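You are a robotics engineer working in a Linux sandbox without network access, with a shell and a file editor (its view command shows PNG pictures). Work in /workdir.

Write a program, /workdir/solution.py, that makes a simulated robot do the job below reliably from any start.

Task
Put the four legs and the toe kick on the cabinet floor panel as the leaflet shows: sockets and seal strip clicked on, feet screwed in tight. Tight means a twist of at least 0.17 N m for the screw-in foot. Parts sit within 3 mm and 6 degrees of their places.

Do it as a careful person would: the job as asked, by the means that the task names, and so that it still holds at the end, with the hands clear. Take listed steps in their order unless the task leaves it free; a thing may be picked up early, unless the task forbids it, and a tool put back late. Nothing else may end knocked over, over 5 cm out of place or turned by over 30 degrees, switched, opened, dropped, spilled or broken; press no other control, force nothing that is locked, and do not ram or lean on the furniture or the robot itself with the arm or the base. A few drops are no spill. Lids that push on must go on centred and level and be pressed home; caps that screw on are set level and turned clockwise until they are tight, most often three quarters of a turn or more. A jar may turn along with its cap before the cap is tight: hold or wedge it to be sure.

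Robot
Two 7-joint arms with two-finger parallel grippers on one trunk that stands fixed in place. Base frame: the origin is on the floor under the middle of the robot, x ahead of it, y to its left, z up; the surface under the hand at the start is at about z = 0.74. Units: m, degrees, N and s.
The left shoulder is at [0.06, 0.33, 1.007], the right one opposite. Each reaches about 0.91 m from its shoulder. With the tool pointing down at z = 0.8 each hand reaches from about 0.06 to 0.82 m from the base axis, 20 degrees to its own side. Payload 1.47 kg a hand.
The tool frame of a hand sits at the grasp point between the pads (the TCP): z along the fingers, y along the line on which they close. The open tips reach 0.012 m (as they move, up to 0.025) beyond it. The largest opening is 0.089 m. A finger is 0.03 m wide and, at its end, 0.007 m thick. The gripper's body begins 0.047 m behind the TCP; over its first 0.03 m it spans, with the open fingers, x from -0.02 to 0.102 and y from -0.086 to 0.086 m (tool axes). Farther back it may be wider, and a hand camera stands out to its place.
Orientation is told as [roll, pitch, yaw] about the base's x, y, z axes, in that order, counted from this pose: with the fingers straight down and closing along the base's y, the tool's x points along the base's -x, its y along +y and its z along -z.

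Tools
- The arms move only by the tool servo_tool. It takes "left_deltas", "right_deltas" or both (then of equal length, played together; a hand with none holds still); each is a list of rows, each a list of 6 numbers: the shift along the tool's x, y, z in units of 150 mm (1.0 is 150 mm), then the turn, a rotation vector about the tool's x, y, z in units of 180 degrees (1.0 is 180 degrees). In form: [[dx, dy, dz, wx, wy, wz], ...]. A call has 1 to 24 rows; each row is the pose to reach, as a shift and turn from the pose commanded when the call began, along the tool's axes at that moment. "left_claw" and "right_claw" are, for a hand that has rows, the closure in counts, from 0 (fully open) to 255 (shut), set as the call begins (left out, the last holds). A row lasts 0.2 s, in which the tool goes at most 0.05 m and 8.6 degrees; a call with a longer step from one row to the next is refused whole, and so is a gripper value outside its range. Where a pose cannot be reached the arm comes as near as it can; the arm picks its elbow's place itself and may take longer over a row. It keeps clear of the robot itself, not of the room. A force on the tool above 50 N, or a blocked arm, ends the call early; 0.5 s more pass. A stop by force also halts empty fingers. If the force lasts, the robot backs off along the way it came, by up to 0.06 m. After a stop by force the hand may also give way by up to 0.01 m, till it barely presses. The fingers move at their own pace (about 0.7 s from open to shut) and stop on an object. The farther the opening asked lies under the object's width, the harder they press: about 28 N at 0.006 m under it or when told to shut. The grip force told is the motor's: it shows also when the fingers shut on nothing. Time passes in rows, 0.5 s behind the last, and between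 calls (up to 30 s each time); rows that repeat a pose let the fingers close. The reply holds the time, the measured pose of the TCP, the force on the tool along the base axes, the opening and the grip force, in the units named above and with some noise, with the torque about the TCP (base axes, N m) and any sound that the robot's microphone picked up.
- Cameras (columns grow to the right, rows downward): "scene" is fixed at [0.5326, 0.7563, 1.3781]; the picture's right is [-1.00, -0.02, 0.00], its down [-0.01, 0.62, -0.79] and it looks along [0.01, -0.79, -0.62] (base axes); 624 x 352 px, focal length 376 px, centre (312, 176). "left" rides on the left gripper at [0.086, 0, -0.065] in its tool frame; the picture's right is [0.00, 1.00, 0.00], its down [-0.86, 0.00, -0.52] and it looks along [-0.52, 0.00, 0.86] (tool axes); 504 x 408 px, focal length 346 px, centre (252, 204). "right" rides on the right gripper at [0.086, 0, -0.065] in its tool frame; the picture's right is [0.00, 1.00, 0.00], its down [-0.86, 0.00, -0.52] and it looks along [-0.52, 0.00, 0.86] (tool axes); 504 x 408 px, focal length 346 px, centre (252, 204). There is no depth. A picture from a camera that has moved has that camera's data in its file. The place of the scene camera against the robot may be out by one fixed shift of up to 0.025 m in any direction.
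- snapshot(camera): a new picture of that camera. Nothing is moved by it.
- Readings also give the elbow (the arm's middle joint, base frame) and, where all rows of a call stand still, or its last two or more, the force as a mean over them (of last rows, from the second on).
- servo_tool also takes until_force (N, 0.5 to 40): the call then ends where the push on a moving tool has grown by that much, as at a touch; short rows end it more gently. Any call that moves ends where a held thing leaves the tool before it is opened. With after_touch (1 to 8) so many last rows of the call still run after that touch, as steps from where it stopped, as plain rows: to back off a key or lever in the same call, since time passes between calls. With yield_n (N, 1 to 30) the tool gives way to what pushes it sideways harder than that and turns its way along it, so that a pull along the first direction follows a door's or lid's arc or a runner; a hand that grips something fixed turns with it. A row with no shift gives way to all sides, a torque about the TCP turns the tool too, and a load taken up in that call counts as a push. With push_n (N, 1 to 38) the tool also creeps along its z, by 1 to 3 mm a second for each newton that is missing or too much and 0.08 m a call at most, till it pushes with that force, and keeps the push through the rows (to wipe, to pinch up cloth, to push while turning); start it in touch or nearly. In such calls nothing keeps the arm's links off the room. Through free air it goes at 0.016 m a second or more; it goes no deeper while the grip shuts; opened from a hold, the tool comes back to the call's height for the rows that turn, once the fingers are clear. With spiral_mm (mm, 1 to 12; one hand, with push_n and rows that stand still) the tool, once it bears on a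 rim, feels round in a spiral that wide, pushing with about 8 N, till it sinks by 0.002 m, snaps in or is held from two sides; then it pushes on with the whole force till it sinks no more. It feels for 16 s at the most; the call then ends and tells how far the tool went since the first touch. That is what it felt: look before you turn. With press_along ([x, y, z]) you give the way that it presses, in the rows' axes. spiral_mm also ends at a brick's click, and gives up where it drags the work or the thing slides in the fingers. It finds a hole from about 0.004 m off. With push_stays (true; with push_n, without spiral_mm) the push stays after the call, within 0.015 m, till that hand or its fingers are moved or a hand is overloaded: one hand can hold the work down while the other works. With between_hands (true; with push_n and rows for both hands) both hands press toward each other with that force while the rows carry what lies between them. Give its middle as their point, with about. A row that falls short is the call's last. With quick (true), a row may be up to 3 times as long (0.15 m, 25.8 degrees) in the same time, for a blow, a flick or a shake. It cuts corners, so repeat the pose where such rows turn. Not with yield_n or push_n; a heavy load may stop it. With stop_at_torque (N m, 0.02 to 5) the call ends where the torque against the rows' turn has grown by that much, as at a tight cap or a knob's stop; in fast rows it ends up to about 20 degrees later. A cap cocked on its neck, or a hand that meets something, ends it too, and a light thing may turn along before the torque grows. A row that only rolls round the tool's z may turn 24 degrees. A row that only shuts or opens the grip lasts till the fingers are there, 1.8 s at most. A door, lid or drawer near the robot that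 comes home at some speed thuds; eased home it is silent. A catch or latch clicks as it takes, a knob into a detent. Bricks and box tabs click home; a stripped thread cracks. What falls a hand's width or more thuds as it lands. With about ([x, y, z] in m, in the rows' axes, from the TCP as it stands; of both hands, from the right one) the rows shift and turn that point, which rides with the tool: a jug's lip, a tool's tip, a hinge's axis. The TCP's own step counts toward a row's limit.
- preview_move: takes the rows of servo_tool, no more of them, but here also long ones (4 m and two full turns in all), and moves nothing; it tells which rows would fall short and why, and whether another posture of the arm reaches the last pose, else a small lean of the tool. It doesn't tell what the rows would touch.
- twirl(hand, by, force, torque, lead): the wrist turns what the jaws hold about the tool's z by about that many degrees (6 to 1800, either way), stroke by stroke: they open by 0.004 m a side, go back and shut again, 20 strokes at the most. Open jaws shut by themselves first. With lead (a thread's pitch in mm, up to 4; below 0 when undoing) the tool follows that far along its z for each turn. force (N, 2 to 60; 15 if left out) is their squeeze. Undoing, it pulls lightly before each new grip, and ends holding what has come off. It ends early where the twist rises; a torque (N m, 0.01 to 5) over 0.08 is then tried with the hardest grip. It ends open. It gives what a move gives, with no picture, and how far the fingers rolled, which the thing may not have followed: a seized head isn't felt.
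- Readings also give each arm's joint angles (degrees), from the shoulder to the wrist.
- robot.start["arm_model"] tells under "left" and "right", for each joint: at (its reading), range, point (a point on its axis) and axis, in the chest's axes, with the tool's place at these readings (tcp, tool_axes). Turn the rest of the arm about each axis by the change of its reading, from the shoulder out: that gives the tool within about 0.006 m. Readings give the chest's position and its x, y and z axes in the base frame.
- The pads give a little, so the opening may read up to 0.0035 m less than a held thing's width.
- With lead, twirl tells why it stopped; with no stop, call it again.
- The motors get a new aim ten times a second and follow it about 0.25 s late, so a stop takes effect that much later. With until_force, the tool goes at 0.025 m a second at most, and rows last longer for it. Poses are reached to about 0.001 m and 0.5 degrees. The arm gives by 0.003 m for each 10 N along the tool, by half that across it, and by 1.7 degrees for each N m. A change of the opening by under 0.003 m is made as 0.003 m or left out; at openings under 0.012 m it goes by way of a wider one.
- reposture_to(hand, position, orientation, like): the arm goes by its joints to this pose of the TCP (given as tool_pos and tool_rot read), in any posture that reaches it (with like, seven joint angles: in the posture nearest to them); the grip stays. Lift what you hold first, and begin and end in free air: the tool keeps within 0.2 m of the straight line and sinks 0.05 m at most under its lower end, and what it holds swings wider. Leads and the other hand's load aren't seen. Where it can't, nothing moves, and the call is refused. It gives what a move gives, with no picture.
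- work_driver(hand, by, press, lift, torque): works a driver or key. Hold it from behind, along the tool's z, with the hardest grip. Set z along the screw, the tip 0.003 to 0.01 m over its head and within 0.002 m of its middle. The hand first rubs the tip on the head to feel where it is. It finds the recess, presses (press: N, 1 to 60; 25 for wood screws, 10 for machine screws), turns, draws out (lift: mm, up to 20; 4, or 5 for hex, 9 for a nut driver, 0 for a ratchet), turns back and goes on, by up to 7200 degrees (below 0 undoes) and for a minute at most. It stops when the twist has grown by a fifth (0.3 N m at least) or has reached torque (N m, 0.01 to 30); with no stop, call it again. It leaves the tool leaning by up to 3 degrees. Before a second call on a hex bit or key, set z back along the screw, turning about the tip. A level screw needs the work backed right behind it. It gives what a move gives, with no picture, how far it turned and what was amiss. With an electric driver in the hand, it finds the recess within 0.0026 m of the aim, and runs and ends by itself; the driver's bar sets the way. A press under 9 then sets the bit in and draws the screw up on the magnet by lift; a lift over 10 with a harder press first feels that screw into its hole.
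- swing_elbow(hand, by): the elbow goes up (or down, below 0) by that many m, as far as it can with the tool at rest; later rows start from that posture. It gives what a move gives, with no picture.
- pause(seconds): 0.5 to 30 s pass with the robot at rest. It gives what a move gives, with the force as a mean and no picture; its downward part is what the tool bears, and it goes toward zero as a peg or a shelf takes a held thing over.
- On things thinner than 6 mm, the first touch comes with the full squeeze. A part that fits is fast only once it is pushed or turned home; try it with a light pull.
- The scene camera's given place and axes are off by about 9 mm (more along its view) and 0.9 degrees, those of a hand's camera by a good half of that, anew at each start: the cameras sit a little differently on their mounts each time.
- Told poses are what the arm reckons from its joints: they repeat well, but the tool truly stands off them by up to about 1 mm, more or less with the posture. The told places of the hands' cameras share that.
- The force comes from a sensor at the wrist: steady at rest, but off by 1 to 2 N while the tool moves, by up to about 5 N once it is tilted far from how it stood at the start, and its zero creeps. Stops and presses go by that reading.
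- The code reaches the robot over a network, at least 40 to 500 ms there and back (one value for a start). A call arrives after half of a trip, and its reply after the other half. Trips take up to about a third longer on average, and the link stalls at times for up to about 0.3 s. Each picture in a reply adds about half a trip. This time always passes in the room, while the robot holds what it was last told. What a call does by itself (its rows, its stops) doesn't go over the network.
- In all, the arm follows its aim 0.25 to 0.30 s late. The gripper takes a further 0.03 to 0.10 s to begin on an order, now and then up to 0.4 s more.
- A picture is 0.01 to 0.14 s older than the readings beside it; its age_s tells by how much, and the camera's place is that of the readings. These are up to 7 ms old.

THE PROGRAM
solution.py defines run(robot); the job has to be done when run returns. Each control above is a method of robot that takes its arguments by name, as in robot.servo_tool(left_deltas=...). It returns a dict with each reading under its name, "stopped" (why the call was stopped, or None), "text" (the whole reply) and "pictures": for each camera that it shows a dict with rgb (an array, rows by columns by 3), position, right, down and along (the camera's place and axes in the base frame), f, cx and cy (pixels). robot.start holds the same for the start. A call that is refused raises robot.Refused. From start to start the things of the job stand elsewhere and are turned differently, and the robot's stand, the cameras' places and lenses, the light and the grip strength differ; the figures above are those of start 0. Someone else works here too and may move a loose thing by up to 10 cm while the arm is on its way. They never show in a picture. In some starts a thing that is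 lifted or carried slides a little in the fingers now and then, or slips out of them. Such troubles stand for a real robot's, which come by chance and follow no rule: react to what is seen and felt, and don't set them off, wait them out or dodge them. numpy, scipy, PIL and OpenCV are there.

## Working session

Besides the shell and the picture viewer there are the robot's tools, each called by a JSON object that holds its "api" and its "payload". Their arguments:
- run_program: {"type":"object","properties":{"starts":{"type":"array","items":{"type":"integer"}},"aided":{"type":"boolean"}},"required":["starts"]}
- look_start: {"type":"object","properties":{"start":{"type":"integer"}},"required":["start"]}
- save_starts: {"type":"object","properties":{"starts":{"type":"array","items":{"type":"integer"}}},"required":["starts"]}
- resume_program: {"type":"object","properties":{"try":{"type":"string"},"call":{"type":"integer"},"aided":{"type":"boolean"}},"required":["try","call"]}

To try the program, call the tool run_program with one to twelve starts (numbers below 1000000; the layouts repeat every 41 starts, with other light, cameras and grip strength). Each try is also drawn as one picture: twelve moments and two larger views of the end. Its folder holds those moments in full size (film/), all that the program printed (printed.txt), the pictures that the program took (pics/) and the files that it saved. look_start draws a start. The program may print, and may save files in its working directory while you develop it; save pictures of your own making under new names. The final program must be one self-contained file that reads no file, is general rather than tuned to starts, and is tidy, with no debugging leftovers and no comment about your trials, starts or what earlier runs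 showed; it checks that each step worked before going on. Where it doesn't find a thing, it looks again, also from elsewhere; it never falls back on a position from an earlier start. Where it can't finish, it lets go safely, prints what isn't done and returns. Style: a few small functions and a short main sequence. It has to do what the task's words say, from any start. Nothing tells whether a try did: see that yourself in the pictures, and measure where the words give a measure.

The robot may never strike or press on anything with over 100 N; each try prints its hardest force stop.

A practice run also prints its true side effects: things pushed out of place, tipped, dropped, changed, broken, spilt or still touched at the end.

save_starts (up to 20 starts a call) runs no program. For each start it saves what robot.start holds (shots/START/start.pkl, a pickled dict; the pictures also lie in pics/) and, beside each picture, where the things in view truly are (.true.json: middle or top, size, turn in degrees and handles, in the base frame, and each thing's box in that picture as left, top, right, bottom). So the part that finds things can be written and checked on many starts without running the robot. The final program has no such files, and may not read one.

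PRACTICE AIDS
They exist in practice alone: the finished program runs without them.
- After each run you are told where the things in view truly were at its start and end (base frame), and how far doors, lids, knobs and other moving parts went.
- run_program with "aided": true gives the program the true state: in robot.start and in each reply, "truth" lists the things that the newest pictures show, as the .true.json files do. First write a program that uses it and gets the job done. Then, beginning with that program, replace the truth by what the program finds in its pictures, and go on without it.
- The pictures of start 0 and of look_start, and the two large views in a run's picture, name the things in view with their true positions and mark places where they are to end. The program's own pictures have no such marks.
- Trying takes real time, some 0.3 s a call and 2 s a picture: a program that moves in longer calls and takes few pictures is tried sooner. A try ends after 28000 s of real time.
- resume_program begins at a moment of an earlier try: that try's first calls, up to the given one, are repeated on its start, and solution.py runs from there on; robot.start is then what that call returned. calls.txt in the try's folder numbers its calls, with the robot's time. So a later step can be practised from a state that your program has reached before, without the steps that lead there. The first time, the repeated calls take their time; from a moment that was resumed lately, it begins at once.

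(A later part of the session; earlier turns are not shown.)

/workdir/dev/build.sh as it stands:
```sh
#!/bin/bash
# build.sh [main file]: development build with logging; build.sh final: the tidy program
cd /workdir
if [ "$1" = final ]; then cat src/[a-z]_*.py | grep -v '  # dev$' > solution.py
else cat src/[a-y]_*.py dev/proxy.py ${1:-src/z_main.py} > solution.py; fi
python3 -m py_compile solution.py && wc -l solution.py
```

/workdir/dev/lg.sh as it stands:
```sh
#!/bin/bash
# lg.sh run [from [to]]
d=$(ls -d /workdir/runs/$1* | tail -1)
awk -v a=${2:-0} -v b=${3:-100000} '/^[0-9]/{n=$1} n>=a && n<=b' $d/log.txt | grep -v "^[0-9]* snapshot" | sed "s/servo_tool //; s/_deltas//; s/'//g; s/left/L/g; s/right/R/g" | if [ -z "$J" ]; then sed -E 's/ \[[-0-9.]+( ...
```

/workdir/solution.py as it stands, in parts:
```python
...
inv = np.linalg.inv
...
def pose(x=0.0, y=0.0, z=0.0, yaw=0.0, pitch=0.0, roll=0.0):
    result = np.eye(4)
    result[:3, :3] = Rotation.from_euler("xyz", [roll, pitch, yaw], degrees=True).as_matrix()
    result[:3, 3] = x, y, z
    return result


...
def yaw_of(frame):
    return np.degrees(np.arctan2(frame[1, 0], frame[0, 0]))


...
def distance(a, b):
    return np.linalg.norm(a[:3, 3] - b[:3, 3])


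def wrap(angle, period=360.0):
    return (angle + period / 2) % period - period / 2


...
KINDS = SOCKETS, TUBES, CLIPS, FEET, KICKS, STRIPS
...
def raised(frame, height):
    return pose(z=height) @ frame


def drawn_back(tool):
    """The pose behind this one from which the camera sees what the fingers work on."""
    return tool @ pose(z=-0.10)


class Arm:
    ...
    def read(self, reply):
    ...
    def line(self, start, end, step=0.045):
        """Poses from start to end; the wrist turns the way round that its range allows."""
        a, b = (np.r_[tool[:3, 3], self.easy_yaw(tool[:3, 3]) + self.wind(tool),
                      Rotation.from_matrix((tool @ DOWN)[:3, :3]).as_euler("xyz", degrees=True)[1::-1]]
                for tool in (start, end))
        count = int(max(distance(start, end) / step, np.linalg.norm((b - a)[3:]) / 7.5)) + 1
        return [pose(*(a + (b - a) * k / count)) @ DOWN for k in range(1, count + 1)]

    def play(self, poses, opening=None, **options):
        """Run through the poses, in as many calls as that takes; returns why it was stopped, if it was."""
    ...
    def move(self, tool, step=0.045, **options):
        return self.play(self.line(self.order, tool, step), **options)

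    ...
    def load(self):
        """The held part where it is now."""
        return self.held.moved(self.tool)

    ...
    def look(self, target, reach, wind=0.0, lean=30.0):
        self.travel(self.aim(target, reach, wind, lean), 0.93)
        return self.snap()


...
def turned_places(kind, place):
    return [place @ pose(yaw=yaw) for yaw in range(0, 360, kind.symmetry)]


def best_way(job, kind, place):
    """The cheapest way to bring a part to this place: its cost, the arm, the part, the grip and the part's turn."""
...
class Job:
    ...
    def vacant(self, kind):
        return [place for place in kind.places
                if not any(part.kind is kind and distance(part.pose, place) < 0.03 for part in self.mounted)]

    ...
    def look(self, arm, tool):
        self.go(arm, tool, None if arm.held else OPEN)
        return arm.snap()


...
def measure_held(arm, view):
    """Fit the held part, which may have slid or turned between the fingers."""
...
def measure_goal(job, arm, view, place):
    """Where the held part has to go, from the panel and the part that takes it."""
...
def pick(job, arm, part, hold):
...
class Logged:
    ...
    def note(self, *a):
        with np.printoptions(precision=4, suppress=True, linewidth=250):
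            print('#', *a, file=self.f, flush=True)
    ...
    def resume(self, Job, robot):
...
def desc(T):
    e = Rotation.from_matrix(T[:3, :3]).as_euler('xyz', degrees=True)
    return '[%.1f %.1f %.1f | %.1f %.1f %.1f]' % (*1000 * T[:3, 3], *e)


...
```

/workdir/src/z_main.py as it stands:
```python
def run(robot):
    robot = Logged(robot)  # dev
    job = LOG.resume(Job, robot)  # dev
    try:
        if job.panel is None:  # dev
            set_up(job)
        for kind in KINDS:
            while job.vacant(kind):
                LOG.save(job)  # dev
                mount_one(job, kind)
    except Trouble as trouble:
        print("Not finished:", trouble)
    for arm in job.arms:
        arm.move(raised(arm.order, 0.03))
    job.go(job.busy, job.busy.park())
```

```bash
cd /workdir; W=250 dev/lg.sh 015_start1 650 700; grep -n "50\.\|force on" runs/015_start1/log.txt | grep -v TOUCH | grep ">>.*row" | cut -c1-330 | head -5; W=200 dev/lg.sh 015_start9 380 400
```

```text
650 L=4 t=1474.7 | [0.6751,0.4092,0.8663] [0.1,-0.1,168.8] [-0.4,0.2,-2.6] [-0.05,-0.16,-0.01] 0.0129 >> stops so far: 2, the hardest at 50 N
651 L=18 t=1479.5 | [0.5404,0.0346,0.9489] [0.0,-0.2,-90.9] [-0.4,0.5,-2.5] [0.04,-0.06,-0.01] 0.0129 >> stops so far: 2, the hardest at 50 N
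# held toe kick in tool [-34.9 0.1 -6.2 | -0.2 0.5 -0.3] moved [0.0 0.1 1.1 | 0.3 0.8 0.4] 0.75
# panel [639.1 -1.9 759.1 | 0.0 -0.0 -90.1] 0.75
653 L=2 t=1481.9 | [0.5413,0.0332,0.8854] [0.0,-0.7,-90.4] [0.1,0.1,-1.4] [0.09,-0.01,-0.03] 0.0129 >> stops so far: 2, the hardest at 50 N
654 L=3 t=1483.5 | [0.5408,0.0333,0.8754] [-0.2,-0.4,-90.3] [-0.2,0.4,-2.2] [0.06,-0.05,-0.01] 0.0129 >> stops so far: 2, the hardest at 50 N
# off [-0.2 -0.6 26.8 | 0.0 0.1 0.1]
655 until_force=4.0,L=7 t=1485.9 | [0.5405,0.0336,0.8631] [-0.1,-0.5,-90.3] [-0.2,-0.3,-2.2] [0.15,-0.06,-0.02] 0.0129 >> stops so far: 2, the hardest at 50 N
656 L=1 t=1487.2 | [0.5405,0.0338,0.8629] [-0.2,-0.4,-90.3] [-0.4,0.2,-2.5] [0.08,-0.08,-0.01] 0.0129 >> stops so far: 2, the hardest at 50 N
# off [-0.7 -0.9 14.3 | 0.0 0.1 0.1]
# off [-0.7 -0.9 14.3 | 0.0 0.1 0.1]
657 until_force=20.0,L=17 t=1491.3 | [0.5402,0.0336,0.851] [-0.2,-0.6,-90.4] [-0.6,0.7,-1.6] [-0.1,-0.06,-0.07] 0.0129 >> stops so far: 2, the hardest at 50 N / row 16: TOUCH; cmd=line
# off [-0.5 -1.2 2.5 | 0.0 -0.1 -0.0]
658 until_force=29.0,L=15 t=1494.9 | [0.5402,0.0338,0.851] [-0.1,-1.0,-90.4] [-0.5,1.1,-0.4] [-0.22,-0.06,-0.05] 0.0129 >> stops so far: 2, the hardest at 50 N / row 13: TOUCH; cmd=line
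# off [-0.8 -1.2 2.7 | 0.1 -0.5 -0.0]
659 until_force=38.0,L=19 t=1499.7 | [0.5398,0.0336,0.8393] [1.3,-1.6,-90.6] [0.3,-1.5,29.1] [-0.05,-0.02,-0.05] 0.0129 >> stops so far: 2, the hardest at 50 N
660 L=1 t=1500.9 | [0.5399,0.0337,0.8392] [1.0,-1.6,-90.6] [-1.2,0.2,1.1] [-0.2,0.05,-0.09] 0.0129 >> stops so far: 2, the hardest at 50 N
# off [-0.8 -1.8 -8.7 | 1.2 -1.1 -0.2]
# off [-0.8 -1.8 -8.7 | 1.2 -1.1 -0.2]
661 L_claw=168,L=1 t=1502.4 | [0.54,0.0336,0.8381] [1.0,-1.6,-90.6] [-0.5,0.1,0.6] [0.01,-0.09,-0.01] 0.0303 >> stops so far: 2, the hardest at 50 N
662 L=4 t=1504.2 | [0.5398,0.0333,0.877] [1.0,-1.6,-90.6] [-0.3,0.2,0.3] [0.0,-0.07,-0.02] 0.0303 >> stops so far: 2, the hardest at 50 N
663 L_claw=0,L=3 t=1505.9 | [0.5383,0.0366,0.9389] [1.1,-1.7,-90.6] [-0.2,0.3,0.3] [-0.03,-0.04,-0.02] 0.0888 >> stops so far: 2, the hardest at 50 N
# panel [638.5 -2.5 759.0 | 0.0 -0.0 -90.5] 0.62
# check toe kick [-0.4 -0.3 0.2 | 0.0 0.1 -0.3] 0.76
# STATE 664
# ===== seal strip R cost 1.0 [619.5 -384.7 781.2 | 0.0 -0.0 -3.3] -> [0.0 -97.7 100.0 | 0.0 0.0 180.0] lean 0
665 L=15 t=1511.0 | [0.2985,0.4782,1.0361] [0.3,0.0,-179.7] [-0.1,0.3,0.6] [-0.02,-0.04,-0.02] 0.0888 >> stops so far: 2, the hardest at 50 N
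666 reposture_to hand=L,position=[0.3, 0.478, 1.037],orientation=[0.0, 0.0, 180.0],like=[0.0, -30.0, 0.0, 130.0, 0.0, 70.0, 0.0] t=1512.8 | [0.3004,0.4781,1.0364] [0.0,-0.2,-179.9] [-0.1,0.2,0.7] [-0.02,-0.03,-0.01] 0.0888 >> stops so far: 2, the har
667 R_claw=0,R=11 t=1516.2 | [0.6199,-0.3834,0.8944] [0.1,0.0,176.8] [0.8,0.3,0.6] [-0.06,0.13,0.05] 0.0888 >> stops so far: 2, the hardest at 50 N
# loose seal strip [0.7 -0.3 -0.3 | 0.0 -0.0 0.1] 0.73
669 R_claw=151,R=2 t=1519.0 | [0.62,-0.3853,0.8162] [0.1,-0.2,176.8] [0.7,0.2,0.7] [-0.05,0.11,0.05] 0.036 >> stops so far: 2, the hardest at 50 N
670 until_force=6,R=5 t=1521.0 | [0.6202,-0.3843,0.7946] [-0.1,0.2,176.7] [0.4,0.6,0.8] [-0.1,0.07,0.05] 0.036 >> stops so far: 2, the hardest at 50 N
671 R=1 t=1522.3 | [0.6201,-0.3845,0.7951] [-0.1,0.2,176.8] [0.6,0.3,0.6] [-0.07,0.1,0.05] 0.036 >> stops so far: 2, the hardest at 50 N
672 R_claw=254,R=1 t=1524.0 | [0.6204,-0.3855,0.795] [-0.1,0.2,176.7] [0.6,0.3,0.6] [-0.07,0.07,0.05] 0.0177 >> stops so far: 2, the hardest at 50 N
673 R=4 t=1525.8 | [0.6205,-0.3853,0.8209] [-0.1,0.2,176.8] [0.5,0.3,0.3] [-0.05,0.08,0.05] 0.0177 >> stops so far: 2, the hardest at 50 N
674 R=17 t=1527.9 | [0.6146,-0.3537,0.9211] [0.1,-0.1,-175.8] [0.6,0.4,0.4] [-0.06,0.11,0.04] 0.0 >> stops so far: 2, the hardest at 50 N / row 5: the held thing L the tool; cmd=meas
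675 L=1 t=1529.1 | [0.3006,0.4777,1.0664] [0.0,0.0,-179.9] [-0.3,0.3,0.0] [-0.04,-0.07,-0.01] 0.0888 >> stops so far: 2, the hardest at 50 N
676 R=1 t=1530.3 | [0.614,-0.3535,0.951] [0.1,-0.2,-175.9] [0.4,0.3,0.6] [-0.07,0.07,0.05] 0.0 >> stops so far: 2, the hardest at 50 N
677 R=11 t=1533.5 | [0.2995,-0.4791,1.0365] [0.0,0.0,-179.9] [0.6,0.3,0.4] [-0.05,0.09,0.04] 0.0 >> stops so far: 2, the hardest at 50 N
163:100 servo_tool until_force=38.0,left_deltas=22 t=241.8 | [0.5892,-0.1123,0.7972] [-0.8,0.0,90.1] [-0.1,0.8,2.3] [-0.08,0.06,-0.01] 0.0423 [30.3,56.6,17.3,61.5,-16.6,63.5,-42.4] >> stops so far: 1, the hardest at 50 N / row 17: the force on the tool passed its limit at 50 N (the readings are from after the stop); cmd=meas
184:111 servo_tool until_force=20.0,left_deltas=12 t=269.6 | [0.5838,-0.1079,0.7863] [-0.4,0.0,89.9] [2.1,-1.3,1.3] [0.08,0.35,0.05] 0.0423 [29.9,55.9,17.0,64.5,-16.4,61.5,-42.5] >> heard: snap / stops so far: 2, the hardest at 50 N / row 12: the force on the tool passed its limit at 50 N (the readings are from after the stop); 
380 R=3 t=795.5 | [0.6839,-0.0688,0.8614] [-0.3,0.3,-97.5] [-0.1,-0.4,0.2] [0.07,0.01,0.29] 0.0497
381 R_claw=62,R=1 t=796.7 | [0.684,-0.0688,0.8615] [-0.3,0.3,-98.0] [-0.2,-0.4,0.1] [0.07,0.0,-0.02] 0.0668
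382 R=1 t=797.8 | [0.6835,-0.0684,0.8863] [-0.3,0.3,-98.0] [-0.1,-0.3,0.1] [0.06,0.02,-0.03] 0.0668
# top [104.8 99.7 103.4 | 0.0 0.0 90.7]
383 R_claw=0,R=4 t=799.4 | [0.6779,-0.0713,0.987] [-0.2,0.3,-98.0] [-0.3,-0.4,-0.3] [0.08,-0.02,-0.02] 0.0889
# panel [585.9 36.7 758.1 | -0.0 -0.0 -90.7] 0.75
# check foot [0.3 -0.1 -0.2 | 0.0 0.0 0.7] 0.55
# STATE 384
# ===== foot R cost 0.5 [617.7 -269.6 790.2 | 0.0 -0.0 19.3] -> [-105.0 -55.0 119.0 | 0.0 0.0 -120.0] lean 0
385 R_claw=0,R=15 t=803.9 | [0.6176,-0.2699,0.8915] [-0.1,0.1,169.0] [-0.1,-0.3,-0.2] [0.06,0.0,-0.02] 0.0889
# loose foot [-1.4 -0.8 0.0 | -0.0 -0.0 -0.7] 0.35
387 L=1 t=805.5 | [0.3004,0.478,1.0674] [-0.3,0.2,-179.9] [0.1,0.1,-0.2] [-0.02,0.02,0.0] 0.0889
388 R=1 t=806.4 | [0.6173,-0.2695,0.9207] [0.0,0.1,169.1] [0.0,-0.9,-0.2] [0.15,0.04,-0.01] 0.0889
389 R=12 t=809.8 | [0.2997,-0.4787,1.0378] [-0.2,-0.1,179.7] [0.0,-0.5,-0.1] [0.08,0.02,-0.02] 0.0889
```

```bash
cd /workdir; J=1 W=230 dev/lg.sh 015_start1 93 113 | sed 's/>> .*TOUCH.*/T/'; J=1 W=230 dev/lg.sh 015_start6 74 84 | sed 's/>> .*TOUCH.*/T/';  W=170 dev/lg.sh 015_start0 158 210 | grep -E "held|mate|loose|====" 
```

```text
93 L=16 t=221.7 | [0.5823,-0.107,0.8887] [-0.2,-0.1,89.8] [-0.3,0.1,-0.2] [-0.02,-0.04,0.0] 0.0423 [29.9,49.9,18.9,58.2,-15.1,73.9,-43.7]
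# held-wide 0.55 0.67 [0.2 -0.1 0.2 | 0.0 -0.1 0.1]
# held socket in tool [-1.1 -0.1 6.8 | 0.0 -0.7 -179.9] moved [-0.9 0.1 0.2 | -0.0 -0.7 0.0] 0.67
# panel [639.3 -2.2 759.2 | 0.0 0.0 -90.0] 0.94
95 L=2 t=225.9 | [0.5837,-0.1081,0.8126] [-0.1,-0.6,90.3] [0.1,0.4,-0.4] [-0.06,0.01,0.0] 0.0423 [30.1,54.7,17.6,62.1,-16.3,65.7,-42.3]
96 L=3 t=227.6 | [0.5839,-0.1088,0.8035] [0.0,-0.7,90.0] [-0.3,0.6,0.0] [-0.07,-0.05,0.01] 0.0423 [30.1,55.5,17.5,62.2,-16.5,64.9,-42.5]
# off [0.4 -0.3 13.5 | -0.0 -0.0 -0.1]
97 until_force=10.0,L=10 t=230.3 | [0.5836,-0.1075,0.7959] [0.2,-0.8,90.1] [-0.6,1.7,-3.4] [0.03,0.03,0.03] 0.0423 [30.1,56.1,17.4,62.4,-16.6,64.4,-42.4] T
# off [-0.9 -0.7 5.9 | -0.2 0.1 -0.0]
# off [-0.9 -0.7 5.9 | -0.2 0.1 -0.0]
98 until_force=20.0,L=13 t=233.6 | [0.5862,-0.1098,0.8003] [-0.2,-0.4,90.0] [-0.5,0.0,0.0] [0.0,-0.07,-0.02] 0.0423 [30.1,56.1,17.5,61.8,-16.5,64.3,-42.5] T
99 until_force=29.0,L=19 t=237.6 | [0.5888,-0.1117,0.7999] [-0.5,-0.4,90.1] [-0.7,1.0,3.1] [-0.03,0.01,-0.02] 0.0423 [30.5,56.8,17.2,60.6,-16.6,64.7,-42.5] T
100 until_force=38.0,L=22 t=241.8 | [0.5892,-0.1123,0.7972] [-0.8,0.0,90.1] [-0.1,0.8,2.3] [-0.08,0.06,-0.01] 0.0423 [30.3,56.6,17.3,61.5,-16.6,63.5,-42.4] >> stops so far: 1, the hardest at 50 N / row 17: the force on the tool pa
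101 L=3 t=243.6 | [0.5898,-0.1126,0.8128] [-0.9,0.2,90.1] [-0.2,0.4,0.1] [-0.06,-0.05,0.0] 0.0423 [30.3,55.6,17.5,60.8,-16.4,65.0,-42.7] >> stops so far: 1, the hardest at 50 N
102 L=5 t=245.7 | [0.5845,-0.1096,0.8899] [0.0,-0.7,90.1] [0.2,0.1,-0.2] [-0.01,0.03,0.0] 0.0423 [31.0,51.6,18.0,54.6,-15.0,76.1,-43.6] >> stops so far: 1, the hardest at 50 N
# held-wide 0.52 0.56 [-0.2 0.0 -0.1 | -0.0 0.1 -0.0]
# held socket in tool [-1.7 0.0 4.7 | 0.1 -0.5 179.9] moved [-0.6 -0.1 2.1 | -0.0 0.2 0.2] 0.52
# panel [639.5 -2.5 759.1 | 0.0 -0.0 -90.0] 0.93
104 L=2 t=250.0 | [0.5848,-0.1092,0.8096] [0.1,-0.4,90.2] [0.0,0.4,-0.1] [-0.06,-0.02,-0.01] 0.0423 [30.2,55.3,17.3,61.6,-15.9,65.5,-42.7] >> stops so far: 1, the hardest at 50 N
105 L=3 t=251.6 | [0.5853,-0.1096,0.8013] [0.1,-0.4,90.2] [0.1,0.1,-0.1] [0.0,0.01,0.01] 0.0423 [30.3,56.0,17.2,61.7,-16.0,64.7,-42.7] >> stops so far: 1, the hardest at 50 N
# off [0.4 0.7 13.5 | -0.2 -0.1 0.3]
106 until_force=10.0,L=10 t=254.3 | [0.5853,-0.1096,0.7973] [-0.1,0.0,89.6] [-0.1,0.3,1.2] [-0.03,-0.03,-0.01] 0.0423 [30.0,55.9,17.4,62.7,-16.1,63.5,-43.1] T
# off [0.4 0.8 9.5 | 0.0 -0.5 -0.3]
# off [0.4 0.8 9.5 | 0.0 -0.5 -0.3]
107 L=19 t=259.1 | [0.5857,-0.11,0.7971] [-0.6,0.0,89.6] [-0.7,0.0,7.8] [0.01,-0.02,0.0] 0.0423 [30.1,55.8,17.2,63.0,-16.3,63.0,-42.9] >> stops so far: 1, the hardest at 50 N
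108 L=1 t=260.3 | [0.5859,-0.1101,0.7972] [-0.3,-0.4,89.6] [-0.9,0.9,2.6] [-0.07,-0.02,-0.02] 0.0423 [30.4,56.3,17.1,61.8,-16.3,64.0,-43.0] >> stops so far: 1, the hardest at 50 N
# off [0.9 1.4 9.4 | 0.2 -0.1 -0.3]
# off [0.9 1.4 9.4 | 0.2 -0.1 -0.3]
109 L=19 t=265.1 | [0.5842,-0.1082,0.7926] [-0.2,-0.5,90.0] [0.6,0.3,3.6] [-0.01,0.01,0.07] 0.0423 [30.2,56.0,17.0,63.2,-16.3,63.1,-42.5] >> stops so far: 1, the hardest at 50 N
110 L=1 t=266.4 | [0.5844,-0.1084,0.7925] [0.0,-0.7,89.9] [-0.9,1.4,3.7] [0.06,0.05,0.09] 0.0423 [30.4,56.4,16.9,62.4,-16.3,63.8,-42.6] >> stops so far: 1, the hardest at 50 N
# off [-0.9 -0.1 4.7 | -0.1 0.2 -0.0]
# off [-0.9 -0.1 4.7 | -0.1 0.2 -0.0]
111 until_force=20.0,L=12 t=269.6 | [0.5838,-0.1079,0.7863] [-0.4,0.0,89.9] [2.1,-1.3,1.3] [0.08,0.35,0.05] 0.0423 [29.9,55.9,17.0,64.5,-16.4,61.5,-42.5] >> heard: snap / stops so far: 2, the hardest at 50 N / row 12: the force on
# off [-1.3 -0.7 -1.5 | 0.3 -0.5 -0.0]
112 L_claw=77,L=1 t=271.2 | [0.5837,-0.1078,0.7862] [-0.5,0.0,90.0] [0.2,0.3,0.4] [-0.03,0.01,0.0] 0.0624 [29.9,55.9,17.0,64.7,-16.4,61.3,-42.4] >> stops so far: 2, the hardest at 50 N
113 L=3 t=272.8 | [0.5836,-0.1084,0.8115] [-0.5,0.0,90.0] [0.2,0.2,0.4] [-0.02,0.02,-0.01] 0.0624 [29.9,54.0,17.4,63.8,-16.0,64.0,-42.7] >> stops so far: 2, the hardest at 50 N
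# held socket in tool [-0.3 -0.3 7.6 | 6.2 -1.7 -75.0] moved [0.0 -1.3 -0.4 | 0.6 0.1 -0.2] 0.74
# panel [619.0 0.2 758.0 | 0.0 0.0 -90.2] 0.65
75 L=2 t=134.1 | [0.7195,0.1045,0.8128] [0.0,6.5,-165.1] [0.4,0.0,-0.1] [-0.01,0.07,0.01] 0.044 [16.5,51.4,5.4,67.7,-9.5,56.1,39.6]
76 L=3 t=135.3 | [0.7185,0.1049,0.802] [-0.1,6.3,-165.1] [0.1,0.0,-0.1] [-0.02,0.03,0.02] 0.044 [16.6,52.1,5.3,68.2,-9.6,55.0,39.8]
# off [-0.5 -0.5 12.4 | -0.1 0.0 0.0]
77 until_force=10.0,L=10 t=137.8 | [0.7182,0.1044,0.7967] [0.0,6.4,-165.2] [-2.4,0.2,1.3] [-0.04,0.11,-0.01] 0.044 [16.6,52.4,5.2,68.5,-9.6,54.2,39.7] T
# off [-0.0 -0.8 7.1 | 0.0 -0.1 -0.1]
# off [-0.0 -0.8 7.1 | 0.0 -0.1 -0.1]
78 L=19 t=142.1 | [0.7184,0.1045,0.7963] [0.1,6.5,-165.2] [-5.1,1.1,9.1] [-0.04,0.22,0.0] 0.044 [16.6,52.5,5.2,68.6,-9.5,54.0,39.6]
79 L=1 t=142.9 | [0.7185,0.1044,0.7963] [0.0,6.2,-165.2] [-2.0,-0.2,0.9] [-0.08,0.12,0.0] 0.044 [16.6,52.7,5.2,68.1,-9.4,54.6,39.5]
# off [-0.0 -0.5 6.7 | -0.2 -0.1 -0.1]
# off [-0.0 -0.5 6.7 | -0.2 -0.1 -0.1]
80 until_force=20.0,L=13 t=145.8 | [0.7192,0.1046,0.7937] [0.1,6.5,-165.2] [-3.0,-0.1,1.1] [-0.18,0.09,0.01] 0.044 [16.7,52.8,5.0,68.3,-9.4,53.9,39.6] T
81 until_force=29.0,L=16 t=149.7 | [0.7203,0.1045,0.7926] [0.3,7.2,-165.0] [-5.1,1.3,3.8] [-0.14,0.12,-0.04] 0.044 [17.0,52.6,4.6,69.1,-9.5,52.6,39.9] T
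82 until_force=38.0,L=19 t=154.0 | [0.7205,0.1038,0.7875] [0.3,8.0,-165.1] [-5.3,0.6,35.0] [0.35,0.48,-0.02] 0.044 [17.3,52.7,4.2,70.1,-9.8,50.9,40.3] >> heard: snap
83 L=1 t=154.8 | [0.723,0.1035,0.7874] [0.2,7.7,-165.3] [-5.2,0.8,2.9] [-0.06,0.23,-0.19] 0.044 [17.3,53.4,4.2,68.7,-9.6,51.9,39.9]
# off [0.8 4.2 -2.2 | 1.3 0.1 -0.2]
84 L_claw=77,L=1 t=156.6 | [0.7231,0.1036,0.7873] [0.2,7.7,-165.3] [0.5,0.2,0.0] [-0.05,0.1,0.01] 0.0616 [17.3,53.4,4.2,68.7,-9.6,51.9,39.8]
# ===== tube L cost 1.1 [456.6 -226.9 818.6 | 0.0 0.0 179.9] -> [-105.0 100.0 79.0 | 0.0 0.0 0.0] lean 7
# loose tube [-1.9 -0.9 0.1 | -0.0 0.0 0.0] 0.64
# held tube in tool [1.1 0.6 -6.0 | 7.2 -4.4 -60.6] moved [0.8 -0.2 1.6 | -1.1 -1.1 0.5] 0.69
# mate [0.2 -0.0 -0.1 | -0.0 0.0 -0.0] 0.87
# held tube in tool [2.6 0.5 -5.2 | 9.7 -5.5 -59.7] moved [-0.9 1.4 -0.5 | -2.5 -1.0 -1.0] 0.75
# mate [0.3 -0.1 -0.1 | -0.0 0.0 -0.0] 0.78
# held tube in tool [3.1 0.4 -5.1 | 10.3 -5.8 -59.1] moved [-0.3 0.4 -0.0 | -0.7 -0.2 -0.7] 0.75
# mate [0.3 -0.3 -0.1 | -0.0 -0.0 -0.0] 0.75
# held tube in tool [3.1 0.5 -5.7 | 10.7 -6.0 -58.7] moved [0.2 -0.1 0.6 | -0.4 -0.1 -0.5] 0.77
# mate [0.2 -0.3 -0.1 | -0.0 0.0 -0.0] 0.72
```

```bash
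cd /workdir; cat > dev/exp_main.py <<'EOF'
def run(robot):
    robot = Logged(robot)
    job = LOG.resume(Job, robot)
    kind = next(k for k in KINDS if job.vacant(k))
    _, arm, part, hold, place = max((best_way(job, kind, place) for place in job.vacant(kind)), key=lambda way: way[0])
    pick(job, arm, part, hold)
    view = job.look(arm, drawn_back(job.panel @ place @ hold))
    measure_held(arm, view)
    place = min(turned_places(kind, place), key=lambda turned: abs(wrap(yaw_of(job.panel @ turned) - yaw_of(arm.load().pose))))
    goal = measure_goal(job, arm, view, place)
    out = []
    def probe(x, y, yaw):
        tool = goal @ pose(x, y, 0, yaw) @ inv(arm.held.pose)
        arm.move(raised(tool, kind.entry + 0.002), step=0.004 if distance(arm.order, tool) < 0.03 else 0.04)
        arm.move(raised(tool, kind.entry + 0.002))
        arm.play(arm.line(arm.order, raised(tool, kind.entry - 0.009), 0.0015), until_force=3)
        off = inv(goal) @ arm.load().pose
        LOG.note('probe', round(1000 * x, 1), round(1000 * y, 1), yaw, desc(off), arm.force)
        out.append([*off[:3, 3], yaw_of(off)])
        arm.move(raised(arm.order, kind.entry + 0.002 - off[2, 3]), step=0.004)
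    for y in np.arange(-0.003, 0.0031, 0.001):
        for x in np.arange(-0.003, 0.0031, 0.001):
            probe(x, y, 0)
    out = np.array(out); best = out[out[:, 2] < out[:, 2].min() + 0.0007].mean(0)
    for yaw in (-8, -6, -4, -2, 0, 2, 4, 6, 8):
        probe(best[0], best[1], yaw)
    view = job.look(arm, drawn_back(job.panel @ place @ hold))
    measure_held(arm, view); measure_goal(job, arm, view, place)
EOF
cat > dev/resume.sh <<'EOF'
#!/bin/bash
# resume.sh rundir n [main]: build a development program that goes on from a saved state
cd /workdir; dev/build.sh $3
python3 -c "
import sys
print('RESUME = (%s, %r)' % ('$2', open('runs/$1/state_$2.pkl','rb').read()))" >> solution.py
EOF
dev/resume.sh 015_start20 46 dev/exp_main.py
```

```text
1098 solution.py
```

{"api": "resume_program", "payload": {"try": "015_start20", "call": 46}}

```text
start 20: the program crashed; ended at 314 s after 211 calls; force stops 0; side effects: lg socket2 is still touched; picture: runs/016_start20/film.png
truly, at the start (base frame, m): cabinet floor panel middle [0.389, 0.006, 0.749], turned 90.0 degrees; leg tube middle [0.313, -0.232, 0.782], turned -95.0 degrees; leg tube middle [0.391, -0.238, 0.782], turned -95.0 degrees; leg tube middle [0.468, -0.245, 0.782], turned -95.0 degrees; leg tube middle [0.546, -0.251, 0.782], turned -95.0 degrees; toe kick clip middle [0.53, 0.322, 0.768], turned -88.0 degrees; toe kick clip middle [0.533, 0.232, 0.768], turned -88.0 degrees; toe kick middle [0.439, 0.397, 0.796], turned -178.0 degrees; leg socket middle [0.329, 0.316, 0.766], turned -88.0 degrees; screw-in foot middle [0.306, -0.311, 0.768], turned -95.0 degrees; leg socket middle [0.332, 0.226, 0.766], turned -88.0 degrees; screw-in foot middle [0.384, -0.318,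 0.768], turned -95.0 degrees; leg socket middle [0.421, 0.319, 0.766], turned -88.0 degrees; screw-in foot middle [0.462, -0.324, 0.768], turned -95.0 degrees; leg socket middle [0.424, 0.229, 0.766], turned -88.0 degrees; screw-in foot middle [0.539, -0.331, 0.768], turned -95.0 degrees
truly, at the end (base frame, m): cabinet floor panel middle [0.388, 0.006, 0.749], turned 90.0 degrees; leg tube middle [0.313, -0.232, 0.782], turned -95.0 degrees; leg tube middle [0.391, -0.238, 0.782], turned -95.0 degrees; leg tube middle [0.468, -0.245, 0.782], turned -95.0 degrees; leg tube middle [0.546, -0.251, 0.782], turned -95.0 degrees; toe kick clip middle [0.53, 0.322, 0.768], turned -88.0 degrees; toe kick clip middle [0.533, 0.232, 0.768], turned -88.0 degrees; toe kick middle [0.439, 0.397, 0.796], turned -178.0 degrees; leg socket middle [0.329, 0.316, 0.766], turned -88.0 degrees; screw-in foot middle [0.306, -0.311, 0.768], turned -95.0 degrees; leg socket middle [0.288, -0.099, 0.776], turned 82.0 degrees; screw-in foot middle [0.384, -0.318, 0.768], turned -95.0 degrees; leg socket middle [0.421, 0.319, 0.766], turned -88.0 degrees; screw-in foot middle [0.462, -0.324, 0.768], turned -95.0 degrees; leg socket middle [0.424, 0.229, 0.766], turned -88.0 degrees; screw-in foot middle [0.539, -0.331, 0.768], turned -95.0 degrees
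Traceback (most recent call last):
  File "solution.py", line 1096, in run
    probe(best[0], best[1], yaw)
    ~~~~~^^^^^^^^^^^^^^^^^^^^^^^
  File "solution.py", line 1089, in probe
    out.append([*off[:3, 3], yaw_of(off)])
    ^^^^^^^^^^
AttributeError: 'numpy.ndarray' object has no attribute 'append'
```

```bash
cd /workdir; ls; wc -l src/*.py dev/*.py dev/*.sh; grep probe runs/016_start20/log.txt | cut -c1-200
```

```text
__pycache__
dev
pics
runs
shots
solution.py
src
start0
  161 src/a_geom.py
   82 src/b_models.py
  113 src/c_vision.py
  160 src/d_arm.py
   72 src/e_panel.py
   79 src/f_find.py
   63 src/g_plan.py
  124 src/h_job.py
  150 src/i_steps.py
   15 src/z_main.py
   53 dev/ba.py
   17 dev/exp_common.py
   28 dev/exp_main.py
   22 dev/ins.py
   42 dev/lib0.py
   39 dev/lib1.py
    7 dev/mont.py
   66 dev/proxy.py
   14 dev/reach.py
   23 dev/survey_main.py
   10 dev/sv.py
   18 dev/t1.py
   50 dev/t2.py
   13 dev/t3.py
   18 dev/t4.py
   13 dev/t5.py
   22 dev/t6.py
   21 dev/t7.py
   18 dev/tile.py
    7 dev/truth.py
   22 dev/u.py
   36 dev/v.py
    6 dev/build.sh
    4 dev/lg.sh
    6 dev/resume.sh
 1594 total
# probe -3.0 -3.0 0 [-3.2 -3.6 10.9 | 0.1 0.1 -0.1] [0.  0.1 0.1]
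# probe -2.0 -3.0 0 [-2.5 -3.2 10.7 | -0.1 0.1 0.2] [0.2 0.  0.2]
# probe -1.0 -3.0 0 [-1.4 -3.6 10.9 | -0.1 0.1 0.1] [ 0.2 -0.1  0.3]
# probe 0.0 -3.0 0 [-0.1 -3.0 10.9 | 0.1 -0.3 0.1] [ 0.1 -0.1  0.4]
# probe 1.0 -3.0 0 [1.4 -3.3 10.8 | -0.2 0.2 -0.4] [ 0.3 -0.4  0.6]
# probe 2.0 -3.0 0 [1.5 -3.0 10.8 | 0.1 -0.3 0.1] [0.  0.3 0.5]
# probe 3.0 -3.0 0 [2.7 -3.3 10.6 | 0.2 0.0 0.1] [ 0.3 -0.2  0.4]
# probe -3.0 -2.0 0 [-2.8 -2.4 10.6 | -0.1 -0.0 -0.2] [ 0.2 -0.1  0.4]
# probe -2.0 -2.0 0 [-2.2 -2.0 10.6 | -0.1 -0.0 -0.2] [ 0.2 -0.1  0.4]
# probe -1.0 -2.0 0 [-1.4 -2.3 10.6 | -0.1 -0.0 0.3] [ 0.3 -0.3  0.2]
# probe 0.0 -2.0 0 [-0.4 -2.1 10.4 | -0.1 -0.0 -0.2] [ 0.3 -0.4  0.4]
# probe 1.0 -2.0 0 [0.7 -1.3 9.8 | -0.1 -0.0 0.3] [-0.1 -0.2 -0.2]
# probe 2.0 -2.0 0 [2.0 -1.2 9.4 | 0.2 0.0 -0.2] [-0.8 -0.3  0. ]
# probe 3.0 -2.0 0 [2.9 -2.2 10.4 | 0.1 0.1 -0.2] [ 0.1 -0.7  0.1]
# probe -3.0 -1.0 0 [-3.5 -1.3 10.5 | -0.1 0.0 0.1] [ 0.1 -0.1  0.3]
# probe -2.0 -1.0 0 [-2.0 -1.5 10.5 | -0.1 0.1 0.1] [ 0.1 -0.5  0.3]
# probe -1.0 -1.0 0 [-1.0 -1.0 10.5 | -0.1 0.1 0.1] [ 0.4 -0.4  0.4]
# probe 0.0 -1.0 0 [0.6 -0.8 10.0 | -0.1 0.0 -0.4] [ 0.1 -0.3  0. ]
# probe 1.0 -1.0 0 [1.0 -0.7 9.7 | -0.1 0.0 0.0] [ 0.2 -0.3  0.4]
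# probe 2.0 -1.0 0 [1.4 -1.0 8.5 | 0.1 -0.3 -0.3] [ 0.3 -0.8  0.3]
# probe 3.0 -1.0 0 [2.2 -0.6 9.3 | -0.2 0.2 0.1] [ 0.3 -0.7  0.7]
# probe -3.0 0.0 0 [-3.7 -0.8 10.5 | 0.5 0.0 0.2] [ 0.2 -0.2  0.2]
# probe -2.0 0.0 0 [-2.5 -0.2 10.3 | -0.2 0.2 -0.3] [0.2 0.1 0.8]
# probe -1.0 0.0 0 [-1.1 -0.4 10.6 | 0.0 -0.2 0.2] [0.3 0.1 0.4]
# probe 0.0 0.0 0 [-0.4 0.3 10.4 | -0.2 0.2 -0.3] [ 0.1 -0.6  0.5]
# probe 1.0 0.0 0 [1.2 -0.6 9.1 | 0.1 -0.0 -0.1] [ 0.9 -0.5  0.1]
# probe 2.0 0.0 0 [1.6 -0.9 9.0 | 0.1 -0.0 -0.2] [ 0.9 -1.3 -0.3]
# probe 3.0 0.0 0 [3.3 -0.4 10.4 | 0.0 0.2 0.2] [-0.1 -0.9  0.5]
# probe -3.0 1.0 0 [-3.4 1.1 10.2 | -0.1 0.1 -0.1] [ 0.4 -0.1  0.4]
# probe -2.0 1.0 0 [-1.9 0.9 10.4 | -0.1 -0.0 -0.1] [0.4 0.  1.1]
# probe -1.0 1.0 0 [-1.3 1.3 10.3 | 0.5 -0.1 -0.1] [ 0.4 -0.3  0.3]
# probe 0.0 1.0 0 [-0.4 1.1 10.4 | -0.1 0.1 -0.1] [ 0.4 -0.1  0.2]
# probe 1.0 1.0 0 [1.1 0.6 10.2 | -0.2 0.0 -0.1] [ 1.  -0.1  0.1]
# probe 2.0 1.0 0 [2.1 -0.4 9.4 | -0.1 -0.2 -0.2] [ 1.9 -1.1  0.5]
# probe 3.0 1.0 0 [2.9 0.8 10.1 | 0.3 -0.0 -0.1] [1.  0.  0.2]
# probe -3.0 2.0 0 [-3.0 2.0 10.1 | -0.1 -0.2 -0.1] [ 0.4 -0.6  0.3]
# probe -2.0 2.0 0 [-2.2 1.4 10.1 | 0.0 0.1 0.3] [ 0.4 -0.1  0.3]
# probe -1.0 2.0 0 [-1.5 1.6 10.2 | 0.0 0.1 0.3] [ 0.1 -0.5  0.5]
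# probe 0.0 2.0 0 [0.5 1.6 10.0 | 0.0 0.1 -0.2] [ 0.5 -0.3  0.6]
# probe 1.0 2.0 0 [1.3 2.0 10.2 | -0.4 -0.2 0.3] [ 0.4 -0.5  0.5]
# probe 2.0 2.0 0 [2.3 1.7 10.2 | 0.0 0.1 -0.2] [ 0.4 -0.7  0.6]
# probe 3.0 2.0 0 [3.1 1.8 10.3 | 0.1 -0.1 0.0] [ 0.3 -0.4  0.6]
# probe -3.0 3.0 0 [-3.4 2.6 10.4 | 0.1 -0.2 0.0] [ 0.2 -0.4  0.6]
# probe -2.0 3.0 0 [-2.5 2.9 10.2 | -0.1 0.2 -0.0] [ 0.6 -0.3  0.6]
# probe -1.0 3.0 0 [-1.1 2.3 10.2 | 0.1 -0.2 0.0] [ 0.2 -0.4  0.5]
# probe 0.0 3.0 0 [-0.3 3.1 10.1 | 0.1 -0.1 0.0] [ 0.2 -0.4  0.4]
# probe 1.0 3.0 0 [1.1 2.7 10.0 | 0.1 -0.1 0.0] [ 0.1 -0.3  0.7]
# probe 2.0 3.0 0 [2.1 3.4 10.1 | -0.1 0.2 -0.0] [ 0.4 -0.2  0.7]
# probe 3.0 3.0 0 [3.0 2.9 9.9 | -0.3 -0.3 0.0] [ 0.5 -0.2  0.3]
# probe 1.4 -0.8 -8 [0.7 -0.7 9.9 | 0.1 -0.1 -8.2] [ 0.5 -0.4  0.4]
```

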